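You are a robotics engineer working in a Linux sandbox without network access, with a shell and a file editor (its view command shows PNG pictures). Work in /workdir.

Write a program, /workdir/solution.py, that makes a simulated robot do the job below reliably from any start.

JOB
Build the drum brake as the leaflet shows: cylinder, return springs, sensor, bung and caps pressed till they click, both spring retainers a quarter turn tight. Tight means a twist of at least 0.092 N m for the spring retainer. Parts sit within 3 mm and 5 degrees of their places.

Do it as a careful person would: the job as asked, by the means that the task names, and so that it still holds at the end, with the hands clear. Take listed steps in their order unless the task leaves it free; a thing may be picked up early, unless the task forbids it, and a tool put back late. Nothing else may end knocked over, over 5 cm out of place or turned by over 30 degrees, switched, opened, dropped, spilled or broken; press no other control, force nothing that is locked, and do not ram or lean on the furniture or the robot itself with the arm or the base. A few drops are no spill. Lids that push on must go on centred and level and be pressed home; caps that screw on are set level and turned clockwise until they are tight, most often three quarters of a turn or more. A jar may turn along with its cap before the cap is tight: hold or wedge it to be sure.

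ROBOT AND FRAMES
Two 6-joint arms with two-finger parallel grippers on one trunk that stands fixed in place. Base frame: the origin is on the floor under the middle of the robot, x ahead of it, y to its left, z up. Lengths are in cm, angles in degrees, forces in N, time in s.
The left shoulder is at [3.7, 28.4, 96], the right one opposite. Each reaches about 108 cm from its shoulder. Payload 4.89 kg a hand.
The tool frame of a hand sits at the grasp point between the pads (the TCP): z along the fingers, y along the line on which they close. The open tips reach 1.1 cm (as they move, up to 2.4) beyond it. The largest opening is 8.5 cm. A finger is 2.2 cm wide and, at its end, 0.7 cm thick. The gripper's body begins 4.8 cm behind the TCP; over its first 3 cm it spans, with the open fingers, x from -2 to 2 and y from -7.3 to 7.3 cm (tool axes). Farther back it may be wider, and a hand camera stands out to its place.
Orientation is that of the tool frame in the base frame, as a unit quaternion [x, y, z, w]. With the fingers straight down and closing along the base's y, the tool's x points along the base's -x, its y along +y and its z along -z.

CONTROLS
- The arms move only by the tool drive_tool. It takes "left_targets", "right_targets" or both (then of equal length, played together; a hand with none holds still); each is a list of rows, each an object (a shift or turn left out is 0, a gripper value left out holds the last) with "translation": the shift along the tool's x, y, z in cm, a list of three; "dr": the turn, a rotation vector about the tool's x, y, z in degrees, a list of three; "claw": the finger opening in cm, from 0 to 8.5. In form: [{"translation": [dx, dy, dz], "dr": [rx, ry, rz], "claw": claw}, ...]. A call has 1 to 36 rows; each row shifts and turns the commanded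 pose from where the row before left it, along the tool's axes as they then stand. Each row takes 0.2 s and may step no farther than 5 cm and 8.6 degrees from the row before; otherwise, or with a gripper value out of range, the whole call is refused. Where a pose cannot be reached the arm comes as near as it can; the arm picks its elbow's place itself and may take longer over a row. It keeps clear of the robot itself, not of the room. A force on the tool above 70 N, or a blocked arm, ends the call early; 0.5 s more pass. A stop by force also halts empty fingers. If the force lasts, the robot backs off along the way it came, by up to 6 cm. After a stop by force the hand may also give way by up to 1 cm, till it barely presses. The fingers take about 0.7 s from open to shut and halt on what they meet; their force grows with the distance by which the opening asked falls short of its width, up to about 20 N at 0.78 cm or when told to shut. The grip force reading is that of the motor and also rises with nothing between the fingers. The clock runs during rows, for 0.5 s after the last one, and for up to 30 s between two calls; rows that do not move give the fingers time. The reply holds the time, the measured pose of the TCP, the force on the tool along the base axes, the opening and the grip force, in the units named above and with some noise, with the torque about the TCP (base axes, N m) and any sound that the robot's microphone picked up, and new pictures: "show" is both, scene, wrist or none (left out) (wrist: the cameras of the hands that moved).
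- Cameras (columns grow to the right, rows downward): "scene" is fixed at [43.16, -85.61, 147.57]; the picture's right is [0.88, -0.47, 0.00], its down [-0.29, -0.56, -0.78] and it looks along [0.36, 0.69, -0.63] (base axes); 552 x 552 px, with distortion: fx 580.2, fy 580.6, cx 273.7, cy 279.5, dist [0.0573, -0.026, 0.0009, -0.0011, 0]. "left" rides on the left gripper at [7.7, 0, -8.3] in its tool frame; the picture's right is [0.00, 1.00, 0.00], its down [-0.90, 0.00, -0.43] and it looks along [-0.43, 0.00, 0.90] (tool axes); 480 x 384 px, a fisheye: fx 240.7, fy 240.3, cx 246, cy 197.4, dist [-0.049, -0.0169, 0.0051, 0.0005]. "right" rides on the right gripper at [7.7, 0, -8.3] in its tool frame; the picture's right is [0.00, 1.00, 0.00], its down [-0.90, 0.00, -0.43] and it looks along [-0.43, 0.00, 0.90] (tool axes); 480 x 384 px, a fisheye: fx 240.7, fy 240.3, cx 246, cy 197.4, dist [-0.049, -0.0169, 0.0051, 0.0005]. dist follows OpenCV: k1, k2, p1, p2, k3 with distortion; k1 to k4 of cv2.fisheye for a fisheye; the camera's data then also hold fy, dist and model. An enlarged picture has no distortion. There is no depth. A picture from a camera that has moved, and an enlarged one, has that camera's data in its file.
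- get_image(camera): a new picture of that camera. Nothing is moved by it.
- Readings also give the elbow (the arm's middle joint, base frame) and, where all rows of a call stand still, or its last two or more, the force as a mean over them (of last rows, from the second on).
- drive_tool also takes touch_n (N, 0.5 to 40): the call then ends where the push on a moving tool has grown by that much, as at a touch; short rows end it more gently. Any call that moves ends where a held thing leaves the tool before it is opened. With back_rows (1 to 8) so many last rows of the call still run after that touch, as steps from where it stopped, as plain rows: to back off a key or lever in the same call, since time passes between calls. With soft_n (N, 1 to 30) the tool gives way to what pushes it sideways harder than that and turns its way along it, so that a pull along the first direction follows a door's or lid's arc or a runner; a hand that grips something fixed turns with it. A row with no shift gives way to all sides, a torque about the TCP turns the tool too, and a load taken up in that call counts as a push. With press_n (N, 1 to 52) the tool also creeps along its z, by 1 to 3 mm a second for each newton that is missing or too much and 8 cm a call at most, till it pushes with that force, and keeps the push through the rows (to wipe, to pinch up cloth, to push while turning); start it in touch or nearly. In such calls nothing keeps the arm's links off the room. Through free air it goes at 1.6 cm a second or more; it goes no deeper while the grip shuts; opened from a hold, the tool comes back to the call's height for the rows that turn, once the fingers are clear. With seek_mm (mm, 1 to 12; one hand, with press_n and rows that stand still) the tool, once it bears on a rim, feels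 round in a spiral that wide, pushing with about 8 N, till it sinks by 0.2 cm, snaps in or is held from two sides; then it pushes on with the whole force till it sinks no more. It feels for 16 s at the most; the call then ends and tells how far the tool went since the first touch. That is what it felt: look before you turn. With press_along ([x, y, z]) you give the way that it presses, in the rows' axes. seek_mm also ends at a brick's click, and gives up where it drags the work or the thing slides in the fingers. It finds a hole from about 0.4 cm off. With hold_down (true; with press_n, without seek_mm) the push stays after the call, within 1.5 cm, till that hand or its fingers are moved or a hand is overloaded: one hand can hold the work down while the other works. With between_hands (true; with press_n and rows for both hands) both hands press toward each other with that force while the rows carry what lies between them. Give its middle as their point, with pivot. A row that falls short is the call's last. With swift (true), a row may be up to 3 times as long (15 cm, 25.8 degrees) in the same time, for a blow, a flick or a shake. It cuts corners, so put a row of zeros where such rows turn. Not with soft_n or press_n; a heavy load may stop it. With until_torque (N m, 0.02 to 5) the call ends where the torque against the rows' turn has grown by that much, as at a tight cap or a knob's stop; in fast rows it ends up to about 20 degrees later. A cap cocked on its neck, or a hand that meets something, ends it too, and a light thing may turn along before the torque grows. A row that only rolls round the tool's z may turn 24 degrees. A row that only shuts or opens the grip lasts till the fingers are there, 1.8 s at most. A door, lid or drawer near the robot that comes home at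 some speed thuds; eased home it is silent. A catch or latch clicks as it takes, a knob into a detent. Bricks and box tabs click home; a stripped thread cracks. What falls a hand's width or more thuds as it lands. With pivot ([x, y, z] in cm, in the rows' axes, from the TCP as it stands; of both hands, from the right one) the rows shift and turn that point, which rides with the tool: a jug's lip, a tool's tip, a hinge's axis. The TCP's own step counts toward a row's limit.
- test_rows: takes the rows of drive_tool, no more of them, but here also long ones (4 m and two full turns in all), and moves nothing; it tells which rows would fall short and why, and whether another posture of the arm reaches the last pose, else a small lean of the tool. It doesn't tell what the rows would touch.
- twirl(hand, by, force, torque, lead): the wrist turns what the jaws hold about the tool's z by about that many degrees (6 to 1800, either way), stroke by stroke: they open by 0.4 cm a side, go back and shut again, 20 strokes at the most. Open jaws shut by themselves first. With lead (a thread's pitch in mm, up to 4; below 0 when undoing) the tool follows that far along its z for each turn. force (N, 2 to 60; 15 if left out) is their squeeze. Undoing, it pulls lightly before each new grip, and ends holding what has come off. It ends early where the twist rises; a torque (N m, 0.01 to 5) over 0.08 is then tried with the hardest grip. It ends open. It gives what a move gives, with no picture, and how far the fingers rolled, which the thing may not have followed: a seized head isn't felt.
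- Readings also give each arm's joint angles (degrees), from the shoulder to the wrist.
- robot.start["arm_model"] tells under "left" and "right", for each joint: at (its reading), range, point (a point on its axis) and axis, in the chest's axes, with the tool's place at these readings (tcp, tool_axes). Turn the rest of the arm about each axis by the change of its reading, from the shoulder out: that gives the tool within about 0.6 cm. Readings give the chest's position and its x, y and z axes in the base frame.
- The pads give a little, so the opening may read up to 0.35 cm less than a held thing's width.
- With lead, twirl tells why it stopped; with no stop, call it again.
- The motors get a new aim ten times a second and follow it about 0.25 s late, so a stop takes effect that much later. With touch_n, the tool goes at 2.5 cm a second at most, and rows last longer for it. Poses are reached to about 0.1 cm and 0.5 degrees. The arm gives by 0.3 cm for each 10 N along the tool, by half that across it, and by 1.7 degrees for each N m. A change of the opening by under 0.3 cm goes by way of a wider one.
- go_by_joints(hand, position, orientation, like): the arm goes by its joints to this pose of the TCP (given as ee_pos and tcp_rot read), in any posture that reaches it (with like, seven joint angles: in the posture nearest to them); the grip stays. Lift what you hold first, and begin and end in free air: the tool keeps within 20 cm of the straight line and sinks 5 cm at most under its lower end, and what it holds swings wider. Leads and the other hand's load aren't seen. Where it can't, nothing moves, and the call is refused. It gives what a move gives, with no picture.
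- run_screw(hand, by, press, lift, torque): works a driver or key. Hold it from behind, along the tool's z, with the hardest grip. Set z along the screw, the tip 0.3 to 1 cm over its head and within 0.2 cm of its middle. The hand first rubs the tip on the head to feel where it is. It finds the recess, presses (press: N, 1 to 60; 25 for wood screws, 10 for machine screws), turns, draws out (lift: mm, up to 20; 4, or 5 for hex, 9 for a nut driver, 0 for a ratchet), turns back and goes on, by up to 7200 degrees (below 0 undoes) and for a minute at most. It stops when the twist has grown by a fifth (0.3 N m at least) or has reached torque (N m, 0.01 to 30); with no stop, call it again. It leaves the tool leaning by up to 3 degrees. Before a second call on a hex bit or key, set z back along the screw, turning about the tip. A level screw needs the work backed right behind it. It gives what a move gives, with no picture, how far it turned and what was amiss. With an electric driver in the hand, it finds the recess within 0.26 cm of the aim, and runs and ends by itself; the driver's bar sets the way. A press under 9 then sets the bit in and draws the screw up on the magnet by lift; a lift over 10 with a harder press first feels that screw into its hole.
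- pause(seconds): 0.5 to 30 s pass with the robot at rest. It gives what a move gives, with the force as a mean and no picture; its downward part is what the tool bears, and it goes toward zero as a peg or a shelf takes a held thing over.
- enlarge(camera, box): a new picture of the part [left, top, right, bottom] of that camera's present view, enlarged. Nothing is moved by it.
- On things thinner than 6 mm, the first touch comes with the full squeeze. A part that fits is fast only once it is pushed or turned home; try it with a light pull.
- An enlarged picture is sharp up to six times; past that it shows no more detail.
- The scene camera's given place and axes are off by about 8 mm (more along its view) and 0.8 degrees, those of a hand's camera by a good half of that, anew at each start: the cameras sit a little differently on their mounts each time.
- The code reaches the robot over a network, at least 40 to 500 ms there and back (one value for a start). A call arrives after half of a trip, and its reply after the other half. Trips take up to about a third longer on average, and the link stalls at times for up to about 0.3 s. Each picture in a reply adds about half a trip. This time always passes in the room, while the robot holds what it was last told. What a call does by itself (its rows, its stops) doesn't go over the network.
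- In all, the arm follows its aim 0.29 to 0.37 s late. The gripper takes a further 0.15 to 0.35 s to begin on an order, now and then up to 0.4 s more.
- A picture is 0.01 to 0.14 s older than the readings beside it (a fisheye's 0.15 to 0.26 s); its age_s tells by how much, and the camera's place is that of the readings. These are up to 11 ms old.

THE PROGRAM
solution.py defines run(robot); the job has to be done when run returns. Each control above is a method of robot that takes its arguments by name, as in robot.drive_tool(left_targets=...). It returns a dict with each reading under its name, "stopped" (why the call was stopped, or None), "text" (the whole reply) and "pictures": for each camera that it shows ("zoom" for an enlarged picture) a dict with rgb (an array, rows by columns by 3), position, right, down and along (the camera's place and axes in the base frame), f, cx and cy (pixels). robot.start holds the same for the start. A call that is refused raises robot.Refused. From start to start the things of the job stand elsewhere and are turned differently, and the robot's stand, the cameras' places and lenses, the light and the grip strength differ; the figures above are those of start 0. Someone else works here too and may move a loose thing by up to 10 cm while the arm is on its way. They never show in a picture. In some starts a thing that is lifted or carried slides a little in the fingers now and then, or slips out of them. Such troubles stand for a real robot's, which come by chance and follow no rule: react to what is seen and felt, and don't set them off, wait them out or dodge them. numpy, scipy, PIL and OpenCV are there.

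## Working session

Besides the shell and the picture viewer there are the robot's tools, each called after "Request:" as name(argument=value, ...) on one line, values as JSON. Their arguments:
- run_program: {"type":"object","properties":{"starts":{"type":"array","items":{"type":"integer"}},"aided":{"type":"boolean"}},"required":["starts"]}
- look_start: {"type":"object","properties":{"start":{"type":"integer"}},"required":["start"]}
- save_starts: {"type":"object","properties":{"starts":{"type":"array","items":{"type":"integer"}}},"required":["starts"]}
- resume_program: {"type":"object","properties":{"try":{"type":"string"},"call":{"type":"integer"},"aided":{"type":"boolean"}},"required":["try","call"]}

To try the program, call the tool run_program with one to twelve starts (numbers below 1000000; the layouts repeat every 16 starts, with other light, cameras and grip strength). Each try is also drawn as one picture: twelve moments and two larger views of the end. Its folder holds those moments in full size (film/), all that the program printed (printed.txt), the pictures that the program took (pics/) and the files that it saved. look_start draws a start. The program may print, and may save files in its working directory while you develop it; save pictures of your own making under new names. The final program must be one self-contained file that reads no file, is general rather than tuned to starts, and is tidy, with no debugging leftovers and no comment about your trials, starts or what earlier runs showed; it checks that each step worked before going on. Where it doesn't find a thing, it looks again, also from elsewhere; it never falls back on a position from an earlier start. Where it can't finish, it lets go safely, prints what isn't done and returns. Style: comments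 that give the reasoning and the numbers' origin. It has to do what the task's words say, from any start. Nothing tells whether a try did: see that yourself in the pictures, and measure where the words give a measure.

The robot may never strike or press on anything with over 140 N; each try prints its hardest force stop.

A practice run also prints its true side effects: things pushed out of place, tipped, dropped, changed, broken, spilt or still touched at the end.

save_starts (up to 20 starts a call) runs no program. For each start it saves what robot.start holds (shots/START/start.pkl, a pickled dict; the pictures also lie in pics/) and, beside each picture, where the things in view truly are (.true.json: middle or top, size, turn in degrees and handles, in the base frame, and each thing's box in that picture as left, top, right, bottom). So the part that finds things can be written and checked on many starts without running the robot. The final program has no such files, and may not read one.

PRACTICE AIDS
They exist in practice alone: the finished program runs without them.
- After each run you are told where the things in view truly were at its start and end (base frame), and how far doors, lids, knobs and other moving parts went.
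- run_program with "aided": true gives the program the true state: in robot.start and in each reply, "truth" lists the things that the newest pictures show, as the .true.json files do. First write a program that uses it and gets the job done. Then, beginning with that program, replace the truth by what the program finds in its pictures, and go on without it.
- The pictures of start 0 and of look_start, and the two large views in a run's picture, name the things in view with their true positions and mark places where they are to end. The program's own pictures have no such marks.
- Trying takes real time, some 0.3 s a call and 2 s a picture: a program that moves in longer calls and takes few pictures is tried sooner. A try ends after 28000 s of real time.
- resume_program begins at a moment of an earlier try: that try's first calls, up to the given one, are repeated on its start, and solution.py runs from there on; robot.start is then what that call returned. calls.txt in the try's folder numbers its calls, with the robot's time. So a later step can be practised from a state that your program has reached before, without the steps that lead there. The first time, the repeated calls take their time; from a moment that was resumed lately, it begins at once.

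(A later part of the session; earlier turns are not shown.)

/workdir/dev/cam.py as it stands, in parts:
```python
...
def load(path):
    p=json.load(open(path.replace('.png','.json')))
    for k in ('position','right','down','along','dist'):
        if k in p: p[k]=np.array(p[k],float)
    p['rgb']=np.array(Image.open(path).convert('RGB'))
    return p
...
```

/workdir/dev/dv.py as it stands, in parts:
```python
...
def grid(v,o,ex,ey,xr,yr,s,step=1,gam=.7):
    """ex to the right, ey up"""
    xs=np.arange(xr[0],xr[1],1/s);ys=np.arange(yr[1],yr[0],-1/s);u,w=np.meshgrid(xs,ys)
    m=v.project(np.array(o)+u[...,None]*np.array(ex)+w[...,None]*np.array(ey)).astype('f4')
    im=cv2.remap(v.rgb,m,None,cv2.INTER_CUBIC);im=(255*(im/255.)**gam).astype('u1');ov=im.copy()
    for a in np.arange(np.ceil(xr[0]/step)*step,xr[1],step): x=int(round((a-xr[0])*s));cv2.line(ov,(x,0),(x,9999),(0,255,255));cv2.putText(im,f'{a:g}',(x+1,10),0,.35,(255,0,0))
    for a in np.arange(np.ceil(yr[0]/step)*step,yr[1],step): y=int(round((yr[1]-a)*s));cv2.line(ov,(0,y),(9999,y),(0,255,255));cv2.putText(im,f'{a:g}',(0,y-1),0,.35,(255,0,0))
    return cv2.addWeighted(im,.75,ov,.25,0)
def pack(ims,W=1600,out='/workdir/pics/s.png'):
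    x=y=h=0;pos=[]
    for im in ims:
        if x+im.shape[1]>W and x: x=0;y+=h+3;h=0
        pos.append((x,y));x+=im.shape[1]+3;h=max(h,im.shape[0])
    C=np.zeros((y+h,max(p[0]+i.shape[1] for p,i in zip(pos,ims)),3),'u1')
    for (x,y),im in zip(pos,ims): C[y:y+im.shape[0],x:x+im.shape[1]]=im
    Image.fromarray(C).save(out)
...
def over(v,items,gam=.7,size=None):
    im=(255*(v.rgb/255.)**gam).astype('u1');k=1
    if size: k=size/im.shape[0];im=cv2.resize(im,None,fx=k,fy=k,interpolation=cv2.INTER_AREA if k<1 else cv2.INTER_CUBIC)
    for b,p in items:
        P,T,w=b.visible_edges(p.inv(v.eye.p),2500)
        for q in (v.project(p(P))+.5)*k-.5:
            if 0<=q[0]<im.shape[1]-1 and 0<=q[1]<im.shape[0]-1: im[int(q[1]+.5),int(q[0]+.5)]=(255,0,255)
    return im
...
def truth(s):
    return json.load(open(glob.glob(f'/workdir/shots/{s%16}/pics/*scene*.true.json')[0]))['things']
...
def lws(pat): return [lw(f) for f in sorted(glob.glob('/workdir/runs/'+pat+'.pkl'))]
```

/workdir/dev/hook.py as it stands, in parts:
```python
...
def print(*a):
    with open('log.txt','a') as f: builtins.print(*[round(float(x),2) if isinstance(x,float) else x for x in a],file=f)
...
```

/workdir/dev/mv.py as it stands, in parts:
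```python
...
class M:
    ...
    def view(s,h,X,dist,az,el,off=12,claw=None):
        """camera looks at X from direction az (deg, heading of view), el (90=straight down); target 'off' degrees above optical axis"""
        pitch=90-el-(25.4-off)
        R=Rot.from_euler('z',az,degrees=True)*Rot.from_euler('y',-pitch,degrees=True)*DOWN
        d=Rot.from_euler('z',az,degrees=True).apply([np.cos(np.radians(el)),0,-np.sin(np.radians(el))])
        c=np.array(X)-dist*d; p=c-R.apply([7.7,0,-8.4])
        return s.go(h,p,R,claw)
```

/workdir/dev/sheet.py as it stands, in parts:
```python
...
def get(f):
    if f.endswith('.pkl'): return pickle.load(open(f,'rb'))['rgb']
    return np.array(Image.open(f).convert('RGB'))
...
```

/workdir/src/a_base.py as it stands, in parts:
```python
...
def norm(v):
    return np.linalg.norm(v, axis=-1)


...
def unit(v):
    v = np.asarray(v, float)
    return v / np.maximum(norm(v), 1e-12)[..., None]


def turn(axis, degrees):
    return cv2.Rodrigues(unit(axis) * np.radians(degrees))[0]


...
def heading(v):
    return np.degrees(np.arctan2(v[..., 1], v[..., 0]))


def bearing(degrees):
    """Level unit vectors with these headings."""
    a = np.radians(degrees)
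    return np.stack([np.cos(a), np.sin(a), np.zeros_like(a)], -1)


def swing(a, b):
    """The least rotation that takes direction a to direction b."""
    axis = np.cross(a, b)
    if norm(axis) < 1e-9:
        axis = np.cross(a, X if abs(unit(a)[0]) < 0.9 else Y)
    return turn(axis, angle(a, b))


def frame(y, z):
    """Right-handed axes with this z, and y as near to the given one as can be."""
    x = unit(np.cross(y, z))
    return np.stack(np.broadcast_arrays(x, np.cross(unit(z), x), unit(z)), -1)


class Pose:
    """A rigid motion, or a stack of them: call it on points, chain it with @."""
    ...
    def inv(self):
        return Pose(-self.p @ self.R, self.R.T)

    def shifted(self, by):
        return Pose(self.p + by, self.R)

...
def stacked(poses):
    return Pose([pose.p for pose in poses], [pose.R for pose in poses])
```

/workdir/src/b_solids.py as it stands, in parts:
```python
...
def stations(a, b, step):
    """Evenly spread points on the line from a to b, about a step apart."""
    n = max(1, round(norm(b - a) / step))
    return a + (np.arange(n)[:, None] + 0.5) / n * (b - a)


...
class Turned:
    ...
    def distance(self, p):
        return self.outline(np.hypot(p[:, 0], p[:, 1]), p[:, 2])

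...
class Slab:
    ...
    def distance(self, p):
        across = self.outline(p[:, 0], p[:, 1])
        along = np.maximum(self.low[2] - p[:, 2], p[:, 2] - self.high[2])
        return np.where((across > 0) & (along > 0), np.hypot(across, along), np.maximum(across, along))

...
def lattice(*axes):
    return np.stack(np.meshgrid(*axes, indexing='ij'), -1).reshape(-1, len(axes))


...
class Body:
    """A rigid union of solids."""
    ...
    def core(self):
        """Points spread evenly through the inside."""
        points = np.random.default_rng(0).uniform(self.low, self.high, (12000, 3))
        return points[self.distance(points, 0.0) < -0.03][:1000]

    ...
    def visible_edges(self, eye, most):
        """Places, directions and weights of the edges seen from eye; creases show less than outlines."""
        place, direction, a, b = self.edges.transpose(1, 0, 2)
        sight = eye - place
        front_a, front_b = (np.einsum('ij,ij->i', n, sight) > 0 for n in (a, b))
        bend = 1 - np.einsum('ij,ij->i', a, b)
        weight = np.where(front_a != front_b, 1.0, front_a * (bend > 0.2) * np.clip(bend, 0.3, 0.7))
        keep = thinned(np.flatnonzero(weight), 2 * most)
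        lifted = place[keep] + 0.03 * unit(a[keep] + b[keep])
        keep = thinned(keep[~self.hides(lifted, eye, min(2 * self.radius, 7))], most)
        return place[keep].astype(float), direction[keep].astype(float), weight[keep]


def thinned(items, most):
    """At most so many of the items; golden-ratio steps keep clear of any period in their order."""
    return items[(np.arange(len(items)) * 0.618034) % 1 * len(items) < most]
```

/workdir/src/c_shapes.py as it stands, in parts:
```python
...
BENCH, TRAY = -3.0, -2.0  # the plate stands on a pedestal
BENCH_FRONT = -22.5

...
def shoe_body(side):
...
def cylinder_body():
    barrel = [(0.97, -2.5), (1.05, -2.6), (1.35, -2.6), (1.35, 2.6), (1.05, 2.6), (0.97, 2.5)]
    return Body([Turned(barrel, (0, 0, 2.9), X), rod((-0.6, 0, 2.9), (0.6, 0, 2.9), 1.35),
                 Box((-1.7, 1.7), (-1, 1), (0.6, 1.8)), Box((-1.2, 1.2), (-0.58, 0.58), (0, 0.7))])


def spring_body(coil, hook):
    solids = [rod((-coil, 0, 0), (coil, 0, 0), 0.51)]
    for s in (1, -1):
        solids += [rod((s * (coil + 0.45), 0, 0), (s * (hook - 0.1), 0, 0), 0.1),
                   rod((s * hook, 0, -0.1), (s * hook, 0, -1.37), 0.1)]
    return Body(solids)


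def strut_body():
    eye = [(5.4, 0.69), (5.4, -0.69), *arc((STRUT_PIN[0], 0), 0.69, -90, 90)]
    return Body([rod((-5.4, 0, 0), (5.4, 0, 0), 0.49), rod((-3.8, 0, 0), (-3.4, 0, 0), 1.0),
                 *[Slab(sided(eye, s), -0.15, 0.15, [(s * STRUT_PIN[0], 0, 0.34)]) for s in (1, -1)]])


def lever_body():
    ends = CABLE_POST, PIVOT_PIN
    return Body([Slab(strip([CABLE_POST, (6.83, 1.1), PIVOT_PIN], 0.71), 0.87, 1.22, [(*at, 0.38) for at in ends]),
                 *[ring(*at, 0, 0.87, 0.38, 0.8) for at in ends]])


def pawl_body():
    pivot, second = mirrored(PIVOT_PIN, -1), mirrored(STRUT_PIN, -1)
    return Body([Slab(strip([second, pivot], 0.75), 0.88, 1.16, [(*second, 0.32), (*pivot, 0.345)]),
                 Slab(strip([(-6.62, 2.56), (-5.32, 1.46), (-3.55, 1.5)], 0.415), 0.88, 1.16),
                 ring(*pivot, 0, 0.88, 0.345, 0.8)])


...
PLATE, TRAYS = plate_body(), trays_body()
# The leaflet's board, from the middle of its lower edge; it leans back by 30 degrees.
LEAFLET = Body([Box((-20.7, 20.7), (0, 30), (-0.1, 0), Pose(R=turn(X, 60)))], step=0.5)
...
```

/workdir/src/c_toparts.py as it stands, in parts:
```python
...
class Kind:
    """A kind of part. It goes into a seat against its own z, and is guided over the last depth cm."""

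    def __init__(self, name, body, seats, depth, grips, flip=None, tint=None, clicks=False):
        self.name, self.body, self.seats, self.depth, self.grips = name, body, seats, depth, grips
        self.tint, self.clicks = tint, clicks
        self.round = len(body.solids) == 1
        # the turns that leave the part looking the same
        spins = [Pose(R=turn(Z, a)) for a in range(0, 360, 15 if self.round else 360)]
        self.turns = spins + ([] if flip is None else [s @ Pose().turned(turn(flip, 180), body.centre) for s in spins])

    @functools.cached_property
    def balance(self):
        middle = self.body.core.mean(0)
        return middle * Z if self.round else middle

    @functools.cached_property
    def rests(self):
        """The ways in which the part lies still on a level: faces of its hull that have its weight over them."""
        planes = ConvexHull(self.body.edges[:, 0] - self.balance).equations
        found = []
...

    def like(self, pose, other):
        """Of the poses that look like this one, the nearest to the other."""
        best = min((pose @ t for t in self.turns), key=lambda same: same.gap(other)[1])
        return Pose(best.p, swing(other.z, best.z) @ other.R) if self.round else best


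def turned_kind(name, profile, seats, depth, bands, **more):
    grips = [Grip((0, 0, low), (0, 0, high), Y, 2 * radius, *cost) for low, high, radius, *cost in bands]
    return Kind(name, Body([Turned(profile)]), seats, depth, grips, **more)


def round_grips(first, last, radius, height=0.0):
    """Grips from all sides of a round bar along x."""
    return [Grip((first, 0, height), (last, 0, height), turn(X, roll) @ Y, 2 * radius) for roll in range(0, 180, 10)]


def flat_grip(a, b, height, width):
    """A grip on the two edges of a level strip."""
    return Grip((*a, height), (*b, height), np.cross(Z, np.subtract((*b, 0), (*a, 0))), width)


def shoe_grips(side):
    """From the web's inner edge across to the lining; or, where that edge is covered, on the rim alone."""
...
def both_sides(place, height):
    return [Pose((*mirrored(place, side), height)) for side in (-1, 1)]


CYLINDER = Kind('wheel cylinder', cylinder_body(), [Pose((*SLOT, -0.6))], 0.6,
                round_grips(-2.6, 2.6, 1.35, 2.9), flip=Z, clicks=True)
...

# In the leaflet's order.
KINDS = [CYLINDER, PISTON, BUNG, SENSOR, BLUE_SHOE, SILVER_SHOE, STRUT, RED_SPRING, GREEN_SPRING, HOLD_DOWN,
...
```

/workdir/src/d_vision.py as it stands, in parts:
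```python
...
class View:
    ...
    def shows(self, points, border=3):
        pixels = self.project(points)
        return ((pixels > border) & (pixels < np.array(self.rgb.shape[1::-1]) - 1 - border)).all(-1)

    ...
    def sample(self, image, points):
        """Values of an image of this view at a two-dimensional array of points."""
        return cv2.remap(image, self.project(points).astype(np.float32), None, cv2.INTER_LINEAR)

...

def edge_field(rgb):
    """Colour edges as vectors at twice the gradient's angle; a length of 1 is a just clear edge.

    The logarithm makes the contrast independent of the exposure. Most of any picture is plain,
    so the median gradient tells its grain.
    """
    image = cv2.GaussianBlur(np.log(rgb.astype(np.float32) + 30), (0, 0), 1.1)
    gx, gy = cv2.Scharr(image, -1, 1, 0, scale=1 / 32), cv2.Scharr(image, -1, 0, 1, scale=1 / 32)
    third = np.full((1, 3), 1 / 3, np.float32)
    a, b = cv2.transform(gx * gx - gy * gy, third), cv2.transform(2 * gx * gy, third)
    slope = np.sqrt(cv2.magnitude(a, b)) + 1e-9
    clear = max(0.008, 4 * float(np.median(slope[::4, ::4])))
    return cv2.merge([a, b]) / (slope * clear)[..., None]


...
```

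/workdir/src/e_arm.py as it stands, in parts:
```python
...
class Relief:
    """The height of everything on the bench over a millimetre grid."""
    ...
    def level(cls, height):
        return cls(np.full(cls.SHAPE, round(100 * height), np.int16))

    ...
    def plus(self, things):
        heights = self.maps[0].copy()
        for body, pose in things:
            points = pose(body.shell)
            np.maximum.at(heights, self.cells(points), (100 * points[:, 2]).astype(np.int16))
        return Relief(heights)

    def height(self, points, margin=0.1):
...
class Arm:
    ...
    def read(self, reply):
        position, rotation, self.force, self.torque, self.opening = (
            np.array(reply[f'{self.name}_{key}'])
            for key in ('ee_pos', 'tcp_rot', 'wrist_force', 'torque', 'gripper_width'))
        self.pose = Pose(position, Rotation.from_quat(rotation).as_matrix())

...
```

```bash
cd /workdir && sed -i '/^from scipy.spatial import ConvexHull/d' src/a_base.py && python - <<'E'
t=open('src/c_toparts.py').read()
a=t.index('    @functools.cached_property\n    def rests');b=t.index('    def like')
t=t[:a]+t[b:]
t=t.replace('''    """A kind of part. It goes into a seat against its own z, and is guided over the last depth cm."""
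''','''    """A kind of part. It goes into a seat against its own z, and is guided over the last depth cm.

    ups are the directions, in its own frame, that can point up when it lies on a level.
    """
''')
t=t.replace("depth, grips, flip=None","depth, grips, ups, flip=None").replace("        self.tint, self.clicks = tint, clicks\n","        self.rests, self.tint, self.clicks = [swing(up, Z) for up in ups], tint, clicks\n")
t=t.replace("depth, bands, **more","depth, bands, ups, **more").replace("depth, grips, **more","depth, grips, ups, **more")
a=t.index("CYLINDER = Kind");b=t.index("# In the leaflet's order")
t=t[:a]+'''def rolls(*degrees):
    return [turn(X, roll) @ Z for roll in degrees]


def shoe_kind(name, side, tint):
    return Kind(name, shoe_body(side), [Pose(PADS * Z)], 3.3, shoe_grips(side), [Z, -Z], tint=tint)


def spring_kind(tint, coil, hole):
    return Kind(f'{tint} return spring', spring_body(coil, hole[0]), [Pose((0, hole[1], WEB + 0.55))], 0.82,
                round_grips(-coil, coil, 0.52), rolls(80, -80, 40, -40, 130, -130, 180), tint=tint, clicks=True)


CYLINDER = Kind('wheel cylinder', cylinder_body(), [Pose((*SLOT, -0.6))], 0.6,
                round_grips(-2.6, 2.6, 1.35, 2.9), [Z, (0, 0.99, 0.16), X], flip=Z, clicks=True)
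PISTON = turned_kind('piston', PISTON_PROFILE, [Pose((2.5 * s, SLOT[1], 2.3), turn(Y, 90 * s)) for s in (-1, 1)], 2.0,
                     [(0.11, 1.15, 1.3)], [(0.98, 0, 0.18), Z, -Z])
BUNG = turned_kind('bung', BUNG_PROFILE, [Pose((*BUNG_HOLE, -0.69))], 0.69, [(1.1, 2.2, 0.65)],
                   [Z, (0.96, 0, -0.27), (0.85, 0, 0.52), -Z], clicks=True)
SENSOR = turned_kind('sensor', SENSOR_PROFILE, [Pose((*BOSS, 1.15 - 1.42))], 1.42, [(1.45, 3.05, 0.79)],
                     [Z, X, -Z], tint='orange', clicks=True)
BLUE_SHOE, SILVER_SHOE = shoe_kind('blue shoe', 1, 'blue'), shoe_kind('silver shoe', -1, None)
STRUT = Kind('strut', strut_body(), [Pose((0, STRUT_PIN[1], WEB + 0.15))], 0.9, round_grips(-3.3, 5.4, 0.49),
             [up - 0.05 * X for up in rolls(0, 45, -45, 90)], flip=X, tint='yellow')
RED_SPRING, GREEN_SPRING = spring_kind('red', 4.8, RED_HOLE), spring_kind('green', 3.47, GREEN_HOLE)
HOLD_DOWN = turned_kind('hold-down spring', HOLD_DOWN_PROFILE, both_sides(HOLD_PIN, WEB), 2.93, [(0, 2.2, 0.72)],
                        [Z, X], flip=X, tint='yellow')
RETAINER = turned_kind('spring retainer', RETAINER_PROFILE, both_sides(HOLD_PIN, WEB + 2.2), 0.73, [(0, 0.9, 0.97)],
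                       [Z, X, -Z])
PAWL = Kind('pawl', pawl_body(), [Pose(WEB * Z)], 1.91, [flat_grip((-7.2, 3.0), (-8.4, 4.8), 1.0, 1.55)],
            [(-0.09, 0.16, 0.98), (-0.62, -0.79, 0), (0.82, 0.57, 0), -Z], tint='yellow')
LEVER = Kind('lever', lever_body(), [Pose(WEB * Z)], 1.91,
             [flat_grip(CABLE_POST, (6.83, 1.1), 1.0, 1.42), flat_grip((6.83, 1.1), PIVOT_PIN, 1.0, 1.42)],
             [Z, (0.86, -0.44, -0.26), (-0.87, 0.44, 0.22), -Z])
CAP = turned_kind('pivot cap', CAP_PROFILE, both_sides(PIVOT_PIN, WEB + 1.22), 0.7, [(0, 0.91, 0.745)],
                  [Z, X, -Z], clicks=True)

'''+t[b:]
t=t.replace("rolls(80, -80, 40, -40, 130, -130, 180), tint=tint,","rolls(80, 40, 130, 180), flip=Z, tint=tint,")
open('src/c_toparts.py','w').write(t)
t=open('src/b_solids.py').read()
t=t.replace('''        points = np.random.default_rng(0).uniform(self.low, self.high, (12000, 3))
        return points[self.distance(points, 0.0) < -0.03][:1000]''','''        points = np.random.default_rng(0).uniform(self.low, self.high, (40000, 3))
        return points[self.distance(points, 0.0) < -0.03]''')
t=t.replace('''        return place[keep].astype(float), direction[keep].astype(float), weight[keep]
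''','''        return place[keep].astype(float), direction[keep].astype(float), weight[keep]

    @functools.lru_cache(maxsize=None)
    def sketch(self, way):
        """Places and directions of a fixed number of edge points, as seen from far off this way."""
        place, direction, weight = self.visible_edges(self.centre + 40 * unit(way), 250)
        total = np.cumsum(weight * norm(np.cross(direction, unit(way))))
        pick = np.searchsorted(total, (np.arange(60) + 0.5) / 60 * total[-1])
        return np.array([place[pick], direction[pick]])
''')
open('src/b_solids.py','w').write(t)
E
cat > src/g_search.py <<'E'


# ---------------------------------------------------------------------------- searching pictures

class Chart:
    """The edges of a steep view, mapped on to a level and sorted by their direction, for sliding sketches over."""

    SCALE, HALF, WAYS = 12, 30, 8  # cells to a cm, cm from the middle to the border, directions

    def __init__(self, view, middle, known, blank):
        """known are the things whose edges count for little, blank tells the points where nothing is sought."""
        self.view, self.middle = view, middle
        steps = np.arange(2 * self.HALF * self.SCALE) / self.SCALE - self.HALF
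        points = middle + lattice(steps, steps, [0]).reshape(len(steps), -1, 3)
        shown = view.shows(points, 5) & ~blank(points)
        field = edge_field(view.sample(view.rgb, points), shown, blur=0.8)
        size, way = norm(field), heading(field)
        clear = shown * size ** 2 / (1 + size ** 2)
        self.layers = np.array([255 * clear * np.maximum(np.cos(np.radians(way - 360 * k / self.WAYS)), 0) ** 1.5
                                for k in range(self.WAYS)]).astype(np.uint8)
        taken = np.zeros_like(self.layers)
        for body, pose in known:
            place, direction, _ = body.visible_edges(pose.inv(view.eye.p), len(body.edges))
            ways, cells = self.locate(pose(place), direction @ pose.R.T)
            inside = ((cells >= 0) & (cells < len(steps))).all(1)
            for k in (-1, 0, 1):
                taken[(ways[inside] + k) % self.WAYS, *cells[inside].T] = 1
        for layer, marks in zip(self.layers, taken):
            layer[cv2.dilate(marks, np.ones((5, 5), np.uint8)) > 0] = 70

    def locate(self, points, directions):
        """The layers and cells in which these bits of edge appear."""
        eye = self.view.eye.p
        here, there = (eye + (p - eye) * (self.middle[2] - eye[2]) / (p - eye)[..., 2:]
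                       for p in (points, points + 0.01 * directions))
        ways = np.round(-2 * heading(there - here) * self.WAYS / 360).astype(int) % self.WAYS
        return ways, np.round(((here - self.middle)[..., :2] + self.HALF) * self.SCALE).astype(int)

    @functools.lru_cache(maxsize=4)
    def spread(self, stride):
        """The layers widened to bridge the stride, and dealt out so that each stride is one step in memory."""
        near, far = (cv2.getStructuringElement(cv2.MORPH_ELLIPSE, (n, n)) for n in (stride - 1 | 1, stride + 1 | 1))
        wide = np.array([cv2.addWeighted(cv2.dilate(a, near), 0.4, cv2.dilate(a, far), 0.6, 0) for a in self.layers])
        size = wide.shape[1] // stride
        return np.ascontiguousarray(wide.reshape(self.WAYS, size, stride, size, stride).transpose(0, 2, 4, 1, 3))

    def guesses(self, kind, rests, span):
        """(likeness, pose) of the best matches within the span, in x and y, of the middle; the poses hang on the level."""
        body = kind.body
        stride = int(np.clip(1.6 + body.radius / 3, 2, 5))
        for rest in rests:
            upright = kind.round and abs(rest[2, 2]) > 0.99
            count = 1 if upright else int(np.clip(np.pi * body.radius * self.SCALE / stride * 1.3, 24, 120))
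            turns = np.array([turn(Z, 360 * i / count) @ rest for i in range(count)])
            # a tall thing looks different in each corner of the picture, a flat one much the same
            blocks = np.ceil(np.multiply(span, np.ptp(body.skin @ rest[2]) / (7 * stride))).astype(int)
            half = np.divide(span, blocks)
            for at in lattice(*[(2 * np.arange(n) + 1 - n) * h for n, h in zip(blocks, half)], [0]):
                yield from self.slide(body, turns, self.middle + at, half, stride)

    def slide(self, body, turns, middle, half, stride):
        poses = Pose(middle - turns @ body.centre, turns)
        sights = np.round(6 * unit(self.view.eye.p - middle) @ turns).astype(int)
        place, direction = np.array([body.sketch(tuple(sight)) for sight in sights]).swapaxes(0, 1)
        ways, cells = self.locate(poses(place), direction @ turns.swapaxes(1, 2))
        steps = np.ceil(half * self.SCALE / stride).astype(int)
        whole, phase = np.divmod(cells - steps * stride, stride)
        windows = np.lib.stride_tricks.sliding_window_view(self.spread(stride), 2 * steps + 1, (3, 4))
        sums = np.array([windows[w, *p.T, *c.T].sum(0, np.uint16) for w, p, c in zip(ways, phase, whole)])
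        best = sums.max(0) / (255 * ways.shape[1])
        for i, j in np.argwhere((best > 0.38) & (best == ndimage.maximum_filter(best, 9))):
            yield best[i, j], poses[sums[:, i, j].argmax()].shifted(np.r_[((i, j) - steps) * stride / self.SCALE, 0])
E
python - <<'E'
t=open('/workdir/src/d_vision.py').read()
t=t.replace("def edge_field(rgb):","def edge_field(rgb, shown=..., blur=1.1):").replace("(0, 0), 1.1)","(0, 0), blur)").replace("np.median(slope[::4, ::4])","np.median(slope[shown][::7])")
open('/workdir/src/d_vision.py','w').write(t)
E
cat >> dev/dv.py <<'E'
def tops(s):
    m,B=pickle.load(open('/workdir/dev/cal2.pkl','rb'))[s];vs=lws(f'01[12]_start{s}/*top*')
    for v in vs: v.eye=v.tool@Pose(*m[v.name.endswith('right')])
    return vs,Pose(*B)
TN={'wheel cylinder':'wheel cylinder','brake piston':'piston','silver brake shoe':'silver shoe','blue brake shoe':'blue shoe','adjuster strut':'strut','yellow hold-down spring':'hold-down spring','handbrake lever':'lever','adjuster pawl':'pawl','white pivot cap':'pivot cap'}
E
cat > dev/t_leaf.py <<'E'
from dv import *
ims=[]
for s in (16,17,19,21,23,28,29,30):
    vs,B=tops(s)
    for i in (2,8): ims.append(grid(vs[i],B([0,0,-3]),B.R[:,0],B.R[:,1],(-38,-8) if i==2 else (8,38),(12,38),12,step=5))
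pack(ims,1470)
E
cd dev; python t_leaf.py
```

```text
(no output)
```

View /workdir/pics/s.png

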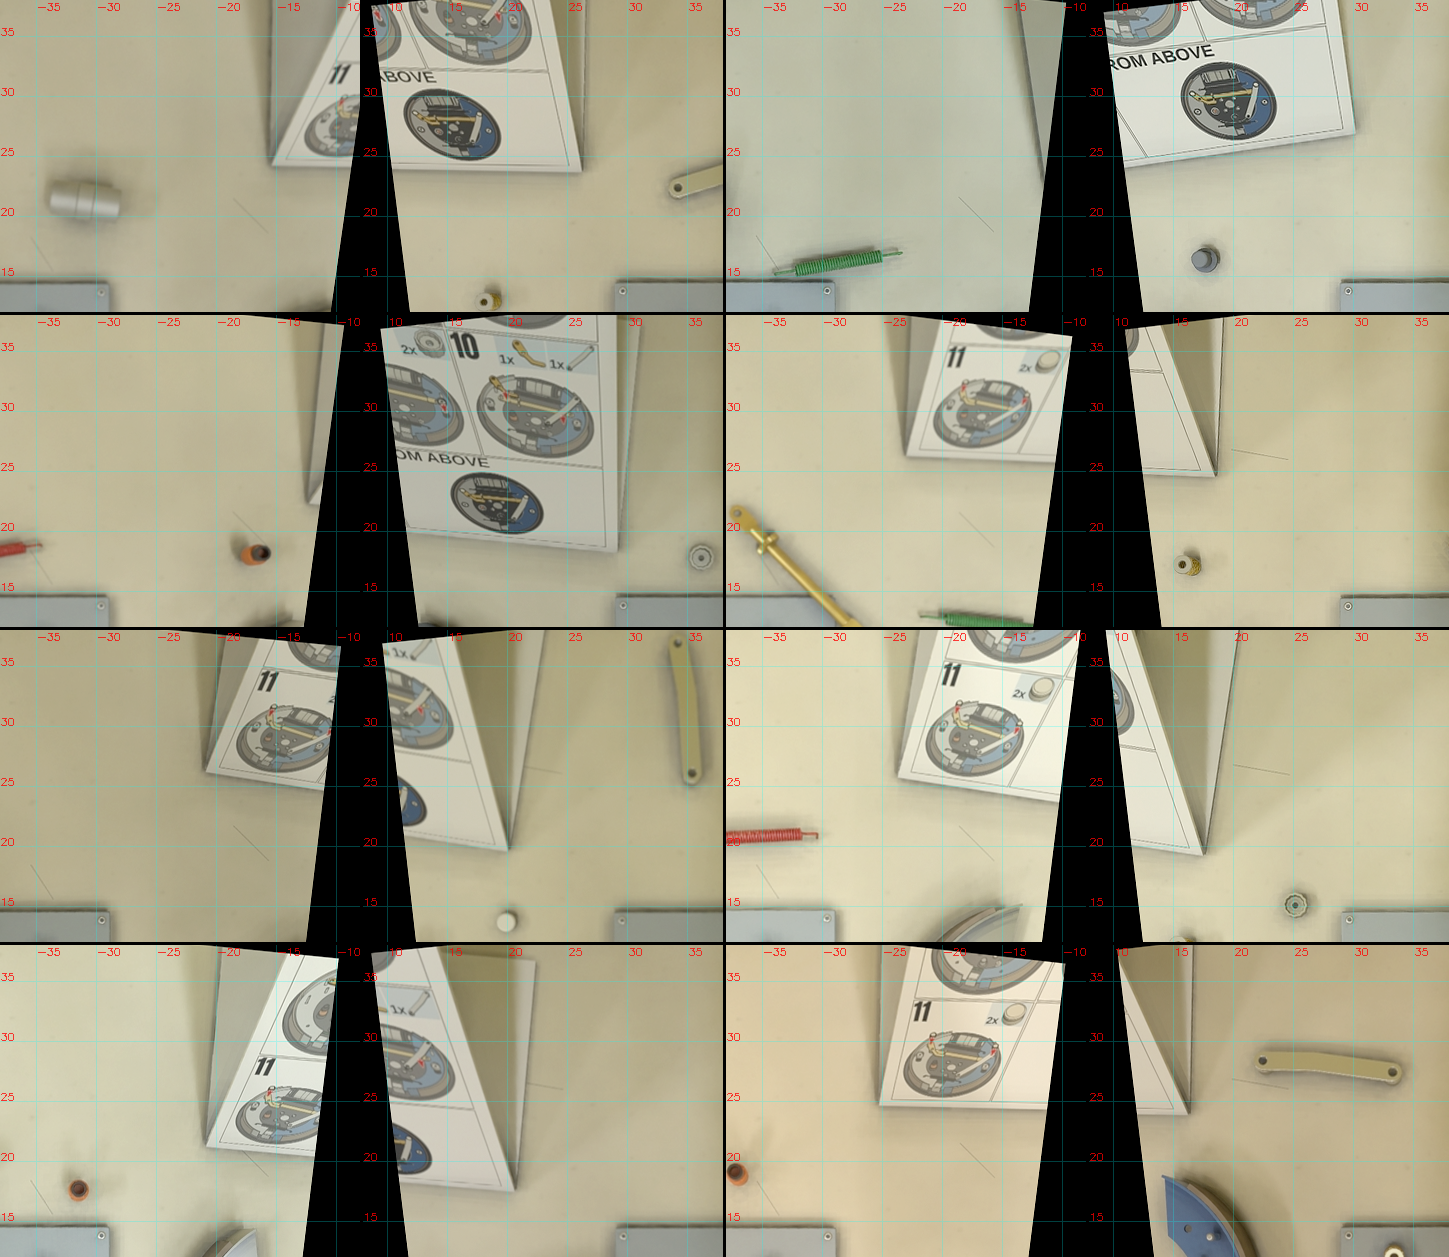

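```bash
cd /workdir && python - <<'E'
t=open('src/c_shapes.py').read()
a=t.index("# The leaflet's board");b=t.index("\n\n# ----",a)
t=t[:a]+'''# The leaflet's stand, from the middle of its lower edge: a tent 42 cm wide whose face leans back by
# 30 degrees. The body is a centimetre larger, as its printed frame may be taken for its edge.
LEAFLET_HALF, LEAFLET_SLOPE = 21, turn(X, 60)
LEAFLET = Body([Box((-22, 22), (-1, 31), (0.9, 1), Pose(R=LEAFLET_SLOPE)), Box((-22, 22), (14, 21), (27, 27.1))], step=0.5)
'''+t[b:]
open('src/c_shapes.py','w').write(t)
E
cat >> src/g_search.py <<'E'


def find_leaflet(charts, brake):
    """The stand's pose: first the line of its lower edge, then where along it the two sides are."""
    def likeness(poses, lines):
        points = np.vstack([stations(a, b, 0.7) for a, b in lines])
        directions = np.vstack([stations(a, b, 0.7) * 0 + unit(b - a) for a, b in lines])
        found = 0
        for chart in charts:
            ways, cells = chart.locate(poses(points), directions @ poses.R.swapaxes(1, 2))
            whole, phase = np.divmod(np.clip(cells, 0, chart.layers.shape[1] - 1).T, 3)
            found = np.maximum(found, chart.spread(3)[ways.T, *phase, *whole])
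        return found.mean(0) / 255

    grid = lattice([0], np.arange(13, 34, 0.15), [BENCH], np.arange(-20, 20, 0.5))
    poses = Pose(brake(grid[:, :3]), brake.R @ frame(bearing(grid[:, 3] + 90), Z))
    poses = poses[np.argsort(-likeness(poses, [(-12 * X, 12 * X)]))[:60]]
    poses = stacked([pose @ Pose(x * X) for pose in poses for x in np.arange(-16, 16, 0.2)])
    ends = -LEAFLET_HALF * X, LEAFLET_HALF * X
    scores = likeness(poses, [ends] + [(end, end + 10 * way) for end in ends for way in (Y, LEAFLET_SLOPE @ Y)])
    return poses[scores.argmax()] if scores.max() > 0.3 else None
E
cat > src/h_bench.py <<'E'


# ---------------------------------------------------------------------------- what lies where

class Part:
    def __init__(self, kind, pose, score):
        self.kind, self.body, self.pose, self.score = kind, kind.body, pose, score
        self.seated = False

    @property
    def middle(self):
        return self.pose(self.body.centre)

    def overlaps(self, body, pose):
        """Whether a good share of this part would be inside the other body."""
        return (body.distance((pose.inv @ self.pose)(thinned(self.body.core, 200)), 0.0) < 0).mean() > 0.2


class Bench:
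    """All that is known about the things on the bench."""

    def __init__(self, brake, leaflet):
        self.brake, self.leaflet, self.parts = brake, leaflet, []
        self.level = brake.p[2] + BENCH
        self.fixed = [(PLATE, brake), (TRAYS, brake)]
        self.ground = Relief.level(self.level).plus([*self.fixed, (LEAFLET, leaflet)])

    def things(self, without=None):
        return [(part.body, part.pose) for part in self.parts if part is not without]

    def off_limits(self, points, eye):
        """Which points are beyond the bench's edges, or behind the leaflet as seen from the eye."""
        x, y, _ = np.moveaxis(self.brake.inv(points), -1, 0)
        out = (y < BENCH_FRONT - 5) | (abs(x) > BENCH_HALF + 3)
        local, eye = self.leaflet.inv(points), self.leaflet.inv(eye)
        normal = LEAFLET_SLOPE @ Z
        on_face = eye + (local - eye) * (eye @ normal / ((eye - local) @ normal))[..., None]
        for spot in (local, on_face):
            out |= (abs(spot[..., 0]) < LEAFLET_HALF + 1) & (spot[..., 1] > -0.8)
        return out

    def lowered(self, body, pose, eye, relief):
        """The pose moved along the line of sight until the body rests on what is under it."""
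        sight = pose(body.centre) - eye
        for _ in range(2):
            points = pose(thinned(body.core, 200))
            support = np.percentile(relief.height(points, 0), 60)
            pose = pose.shifted(sight * (support - pose(body.skin)[:, 2].min()) / sight[2])
        return pose
E
sed -i 's/^BENCH_FRONT = -22.5/BENCH_FRONT, BENCH_HALF = -22.5, 65/' src/c_shapes.py
cat > dev/t_det.py <<'E'
from dv import *
res={}
for s in map(int,sys.argv[1:]):
    vs,B=tops(s);t0=time.time()
    mids=[B([-y*sd,x,BENCH+1.3]) for sd in(1,-1) for x,y in ((-9,13),(19,13),(19,32),(19,51),(-9,51),(-9,32))]
    leaf=find_leaflet([Chart(vs[i],mids[i],[],lambda p:np.zeros(p.shape[:2],bool)) for i in (1,2,7,8)],B);print(s,'leaf',B.inv(leaf.p),heading(leaf.R[:,1]),time.time()-t0)
    bench=Bench(B,leaf);G={k:[] for k in KINDS}
    for v,m in zip(vs,mids):
        c=Chart(v,m,bench.fixed,lambda p:bench.off_limits(p,v.eye.p))
        for k in KINDS: G[k]+=[(a,p,v) for a,p in c.guesses(k,k.rests,(15,13))]
    t1=time.time();rows=[]
    for k in KINDS:
        keep=[]
        for a,p,v in sorted(G[k],key=lambda g:-g[0]):
            if len(keep)>=12: break
            p=bench.lowered(k.body,p,v.eye.p,bench.ground);c=p(k.body.centre)
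            if any(norm(c-q(k.body.centre))<1 and k.like(p,q).gap(q)[1]<30 for _,q,_ in keep): continue
            keep.append((a,p,v))
        for a,p,v in keep:
            c=p(k.body.centre);near=sorted([w for w in vs if w.shows(c,15)],key=lambda w:norm(w.eye.p-c))[:3] or [v]
            f=Fit(k.body,p,near,(.5,.25),belief=(p,np.eye(3),np.array([1,1,.4,10,10,30])),screens=bench.fixed,most=120)
            tr=[t for t in truth(s) if TN.get(t['name'],t['name'])==k.name];e=min([norm(f.pose(k.body.centre)-t['centre']) for t in tr] or [-1])
            pts=f.pose(thinned(k.body.core,300))[None];col=np.median(v.sample(v.rgb,pts)[0],0)
            rows.append((k.name,a,f.score,f.seen,e,B.inv(f.pose(k.body.centre)),f.pose.R[2],col,np.median(v.rgb[::4,::4].reshape(-1,3),0)))
    print('time',t1-t0,time.time()-t1);pickle.dump(rows,open(f'/tmp/det{s}.pkl','wb'))
    for k in KINDS: print(f'{k.name[:12]:12}',' '.join(f"{'*' if 0<=r[4]<.7 else '~' if 0<=r[4]<2 else ' '}{r[1]*100:.0f}/{r[2]*100:.0f}" for r in rows if r[0]==k.name))
E
cd dev; python t_det.py 17 & python t_det.py 29 > /tmp/o2; wait; cat /tmp/o2
```

```text
17 leaf [ 9.495 23.869 -3.   ] 8.531218799514628 1.3041374683380127
time 14.319201231002808 2.1073338985443115
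wheel cylind *81/66 ~68/39  63/54 ~58/35  58/29 ~58/33  58/19  57/24  56/18 ~55/26  55/25  55/27
piston        78/68  77/40  77/74 *76/75  75/38 *74/68  73/31 ~72/57  71/29  69/26 ~67/57  67/43
bung          91/72  89/37  89/85  88/46  87/71  85/67  83/74  83/53  82/56  82/60  74/39  72/51
sensor        87/68  84/71  81/74  77/66  76/77  75/31  75/44  75/85  74/36  74/27  73/56  72/23
blue shoe     84/74 *81/68  79/62 ~77/54  70/35  70/37  67/57  67/39  64/47  64/31  64/51  64/52
silver shoe  *82/75  79/70  78/56  77/52  71/39  70/34  66/39  65/54  64/34  63/54  62/42  62/49
strut        *89/80 *84/78 *81/79  80/58 *77/47  77/40  77/45  72/40 ~71/35  71/40  71/31  70/51
red return s ~85/74 ~83/52 *82/58  82/42  81/65 *81/77  80/57 *80/72  79/35  79/51  78/59  78/63
green return ~90/74 *87/67  86/63  84/52  84/59  82/47  82/65 ~82/63 *81/65  81/48  80/50  80/49
hold-down sp  89/73  84/55  84/35 *81/76 *78/86  77/51  76/52  75/45  71/30  71/55  70/55  69/39
spring retai *91/85 *91/75  84/58  82/78  82/27  80/63  80/65  80/56  79/46 *78/55  78/58  78/55
pawl          85/39  84/73  84/41  83/62  83/34  83/46  83/40  82/43  82/69  82/69  82/40  82/29
lever        *87/80  87/46  86/57  86/47  86/82  85/35  84/47  83/49  82/42 *82/49  81/57  81/47
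pivot cap    *96/84  92/34 *89/83  88/88  87/96  83/71  83/44  83/50  82/73  82/49  79/46  79/39
29 leaf [-0.199 19.317 -3.   ] -5.042069450546747 1.311229944229126
time 14.105058908462524 2.1348254680633545
wheel cylind *74/56  70/21 ~65/34  63/41  62/33  62/33 ~61/23 ~60/24  60/36 ~59/28  59/28  57/33
piston        87/58  85/36 *79/73  74/54  73/35  71/37 *70/65 ~69/43  68/38  67/49  67/26  67/24
bung          91/79  90/65  88/67  88/77  88/52  87/77  84/59  83/68  79/54  79/62  78/55  75/58
sensor        91/66  88/67  87/48  83/37  80/65  79/67  78/58  78/40  77/34  77/41  77/34  73/37
blue shoe    *88/63 *83/58  78/80  74/57  72/65  71/53  64/20  64/28  63/30  63/34  63/27  63/31
silver shoe   88/64  83/54 *79/78  75/64 *74/67  73/54  65/29  63/35  63/35  63/32  62/29  62/23
strut        *88/79 *85/78 *83/78 *79/48  77/38 ~76/51  75/41  74/37  74/55  71/44  70/51  70/45
red return s *93/82 *89/77 ~87/78 *87/74  86/52  84/67  82/60  82/57  82/57  82/60  81/54  81/54
green return  87/67  87/63  86/58  85/65  84/62 ~84/72  83/55  82/56  82/59  81/63  80/47  80/52
hold-down sp  88/72  86/65 *81/78  77/44  76/58  76/57  75/34  75/34  74/64 *71/30  71/64  70/49
spring retai *95/77 *88/82 *88/69  86/41 *85/65  83/47  80/33  79/51  79/48  78/61  78/35  78/53
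pawl          88/40  88/74 *87/76  87/49  85/63  84/76  84/37  84/67  83/76  83/69  83/47  83/61
lever        *94/88  91/50  88/52  88/60 *87/72  87/65  86/57  86/54  85/53  85/34  83/54  82/47
pivot cap     96/54 *95/81  87/60  86/62  85/52  85/63 *84/77  83/48  83/60  80/51  78/73  77/45
```

```bash
cd /workdir/dev && (python t_det.py 16 19 21 > /tmp/o1 & python t_det.py 23 28 30 > /tmp/o2; wait); grep leaf /tmp/o1 /tmp/o2; python - <<'E'
from dv import *
def ch(c): l=np.log(np.array(c,float)+10);return np.array([l[0]-l[1],l[1]-l[2],l[1]])
T={}
for s in (16,17,19,21,23,28,29,30):
    rows=pickle.load(open(f'/tmp/det{s}.pkl','rb'));vs,B=tops(s);ref={}
    for sd,i in((-1,2),(1,8)):
        ref[sd]=ch(np.median(vs[i].sample(vs[i].rgb,B(lattice(sd*np.arange(24,45),np.arange(16,25),[-3]))[None])[0],0));T.setdefault('table',[]).append(ref[sd])
        T.setdefault('tray',[]).append(ch(np.median(vs[i].sample(vs[i].rgb,B(lattice(sd*np.arange(30,43),np.arange(4,13),[-2]))[None])[0],0))-ref[sd])
    for k in KINDS:
        r=sorted([r for r in rows if r[0]==k.name and 0<=r[4]<1],key=lambda r:-r[2])
        if k is SENSOR: r=sorted([r for r in rows if r[0]==k.name],key=lambda r:-ch(r[7])[0]-ch(r[7])[1])
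        if r: T.setdefault(k.name,[]).append(ch(r[0][7])-ref[np.sign(r[0][5][0])])
for k,v in T.items(): print(f'{k[:10]:10}',' | '.join(' '.join(f'{100*x:.0f}' for x in c) for c in v[:12]))
E
```

```text
/tmp/o1:16 leaf [ 5.399 24.006 -3.   ] -1.0120831510388337 1.3030004501342773
/tmp/o1:19 leaf [ 8.361 20.295 -3.   ] -5.443606411113522 1.2454462051391602
/tmp/o1:21 leaf [-2.197 25.415 -3.   ] -3.0449457103541038 1.3310909271240234
/tmp/o2:23 leaf [-0.395 22.813 -3.   ] -9.020124273873597 1.277651309967041
/tmp/o2:28 leaf [-2.963 22.469 -3.   ] -8.912734083601713 1.2680840492248535
/tmp/o2:30 leaf [-4.598 24.37  -3.   ] -1.5775551824593996 1.3144714832305908
table      5 22 507 | 6 25 506 | -2 16 514 | 2 18 525 | 6 24 515 | 4 24 500 | 5 23 525 | 6 26 521 | 6 27 505 | 7 29 508 | 5 22 535 | 5 25 526
tray       -10 -17 -19 | -8 -17 -25 | -9 -18 -14 | -10 -18 -23 | -10 -18 -19 | -10 -19 -15 | -10 -18 -19 | -9 -17 -22 | -10 -18 -26 | -9 -17 -26 | -10 -19 -21 | -9 -13 -22
wheel cyli -4 -8 -15 | -0 0 -25 | -3 -8 -23 | -2 -4 -31 | -3 -6 -25 | -4 -9 -11 | -2 -3 -28 | -2 -3 -19
piston     -2 -10 -101 | -6 -13 -117 | -6 -16 -118 | -2 -3 -105 | -6 -17 -114 | -6 -13 -102 | -5 -16 -112 | -5 -14 -111
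sensor     15 60 -32 | 9 36 -10 | 13 35 -58 | 28 2 -98 | 21 10 -99 | 17 13 -100 | 9 39 -40 | 28 11 -116
blue shoe  -19 -33 -90 | -28 -32 -107 | -20 -32 -89 | -26 -33 -91 | -20 -23 -51 | -18 -24 -54 | -33 -52 -93 | -26 -40 -78
silver sho 2 -1 -52 | -0 -4 -41 | 2 -4 -54 | -4 -13 -26 | 2 -2 -55 | -3 -7 -56 | -2 -15 -46 | -5 -12 -20
strut      14 47 -29 | 15 63 -23 | 11 43 -24 | 14 48 -32 | 13 50 -25 | 10 51 -18 | 13 53 -26 | 13 61 -31
red return 81 -5 -124 | 91 4 -112 | 94 2 -128 | 87 -3 -129 | 91 -7 -127 | 76 0 -107 | 86 -2 -124 | 92 -1 -118
green retu -53 28 -47 | -59 41 -53 | -59 31 -53 | -59 38 -55 | -63 40 -61 | -66 39 -49 | -55 29 -52 | -62 32 -42
hold-down  -5 -22 42 | 2 -8 -21 | -5 -18 17 | -6 -25 34 | -6 -19 13 | -2 2 -26 | -2 -8 -16 | -4 -10 11
spring ret -5 -16 -1 | -5 -13 -2 | -6 -23 38 | -6 -24 25 | -6 -26 37 | -1 11 -39 | -6 -21 18 | -7 -17 -1
pawl       14 56 -30 | 15 54 -26 | 14 41 -41 | 10 46 -4 | 10 38 7 | 2 27 33 | -5 4 32
lever      2 21 -25 | -3 2 1 | -4 -24 58 | -2 -0 -12 | 2 22 -25 | -6 -20 19 | -5 -16 14 | 1 21 -16
pivot cap  -2 -8 11 | -3 -9 15 | -2 -6 4 | -3 -8 2 | -4 -11 18 | -3 -11 17 | -3 -8 13 | -3 -7 20
```

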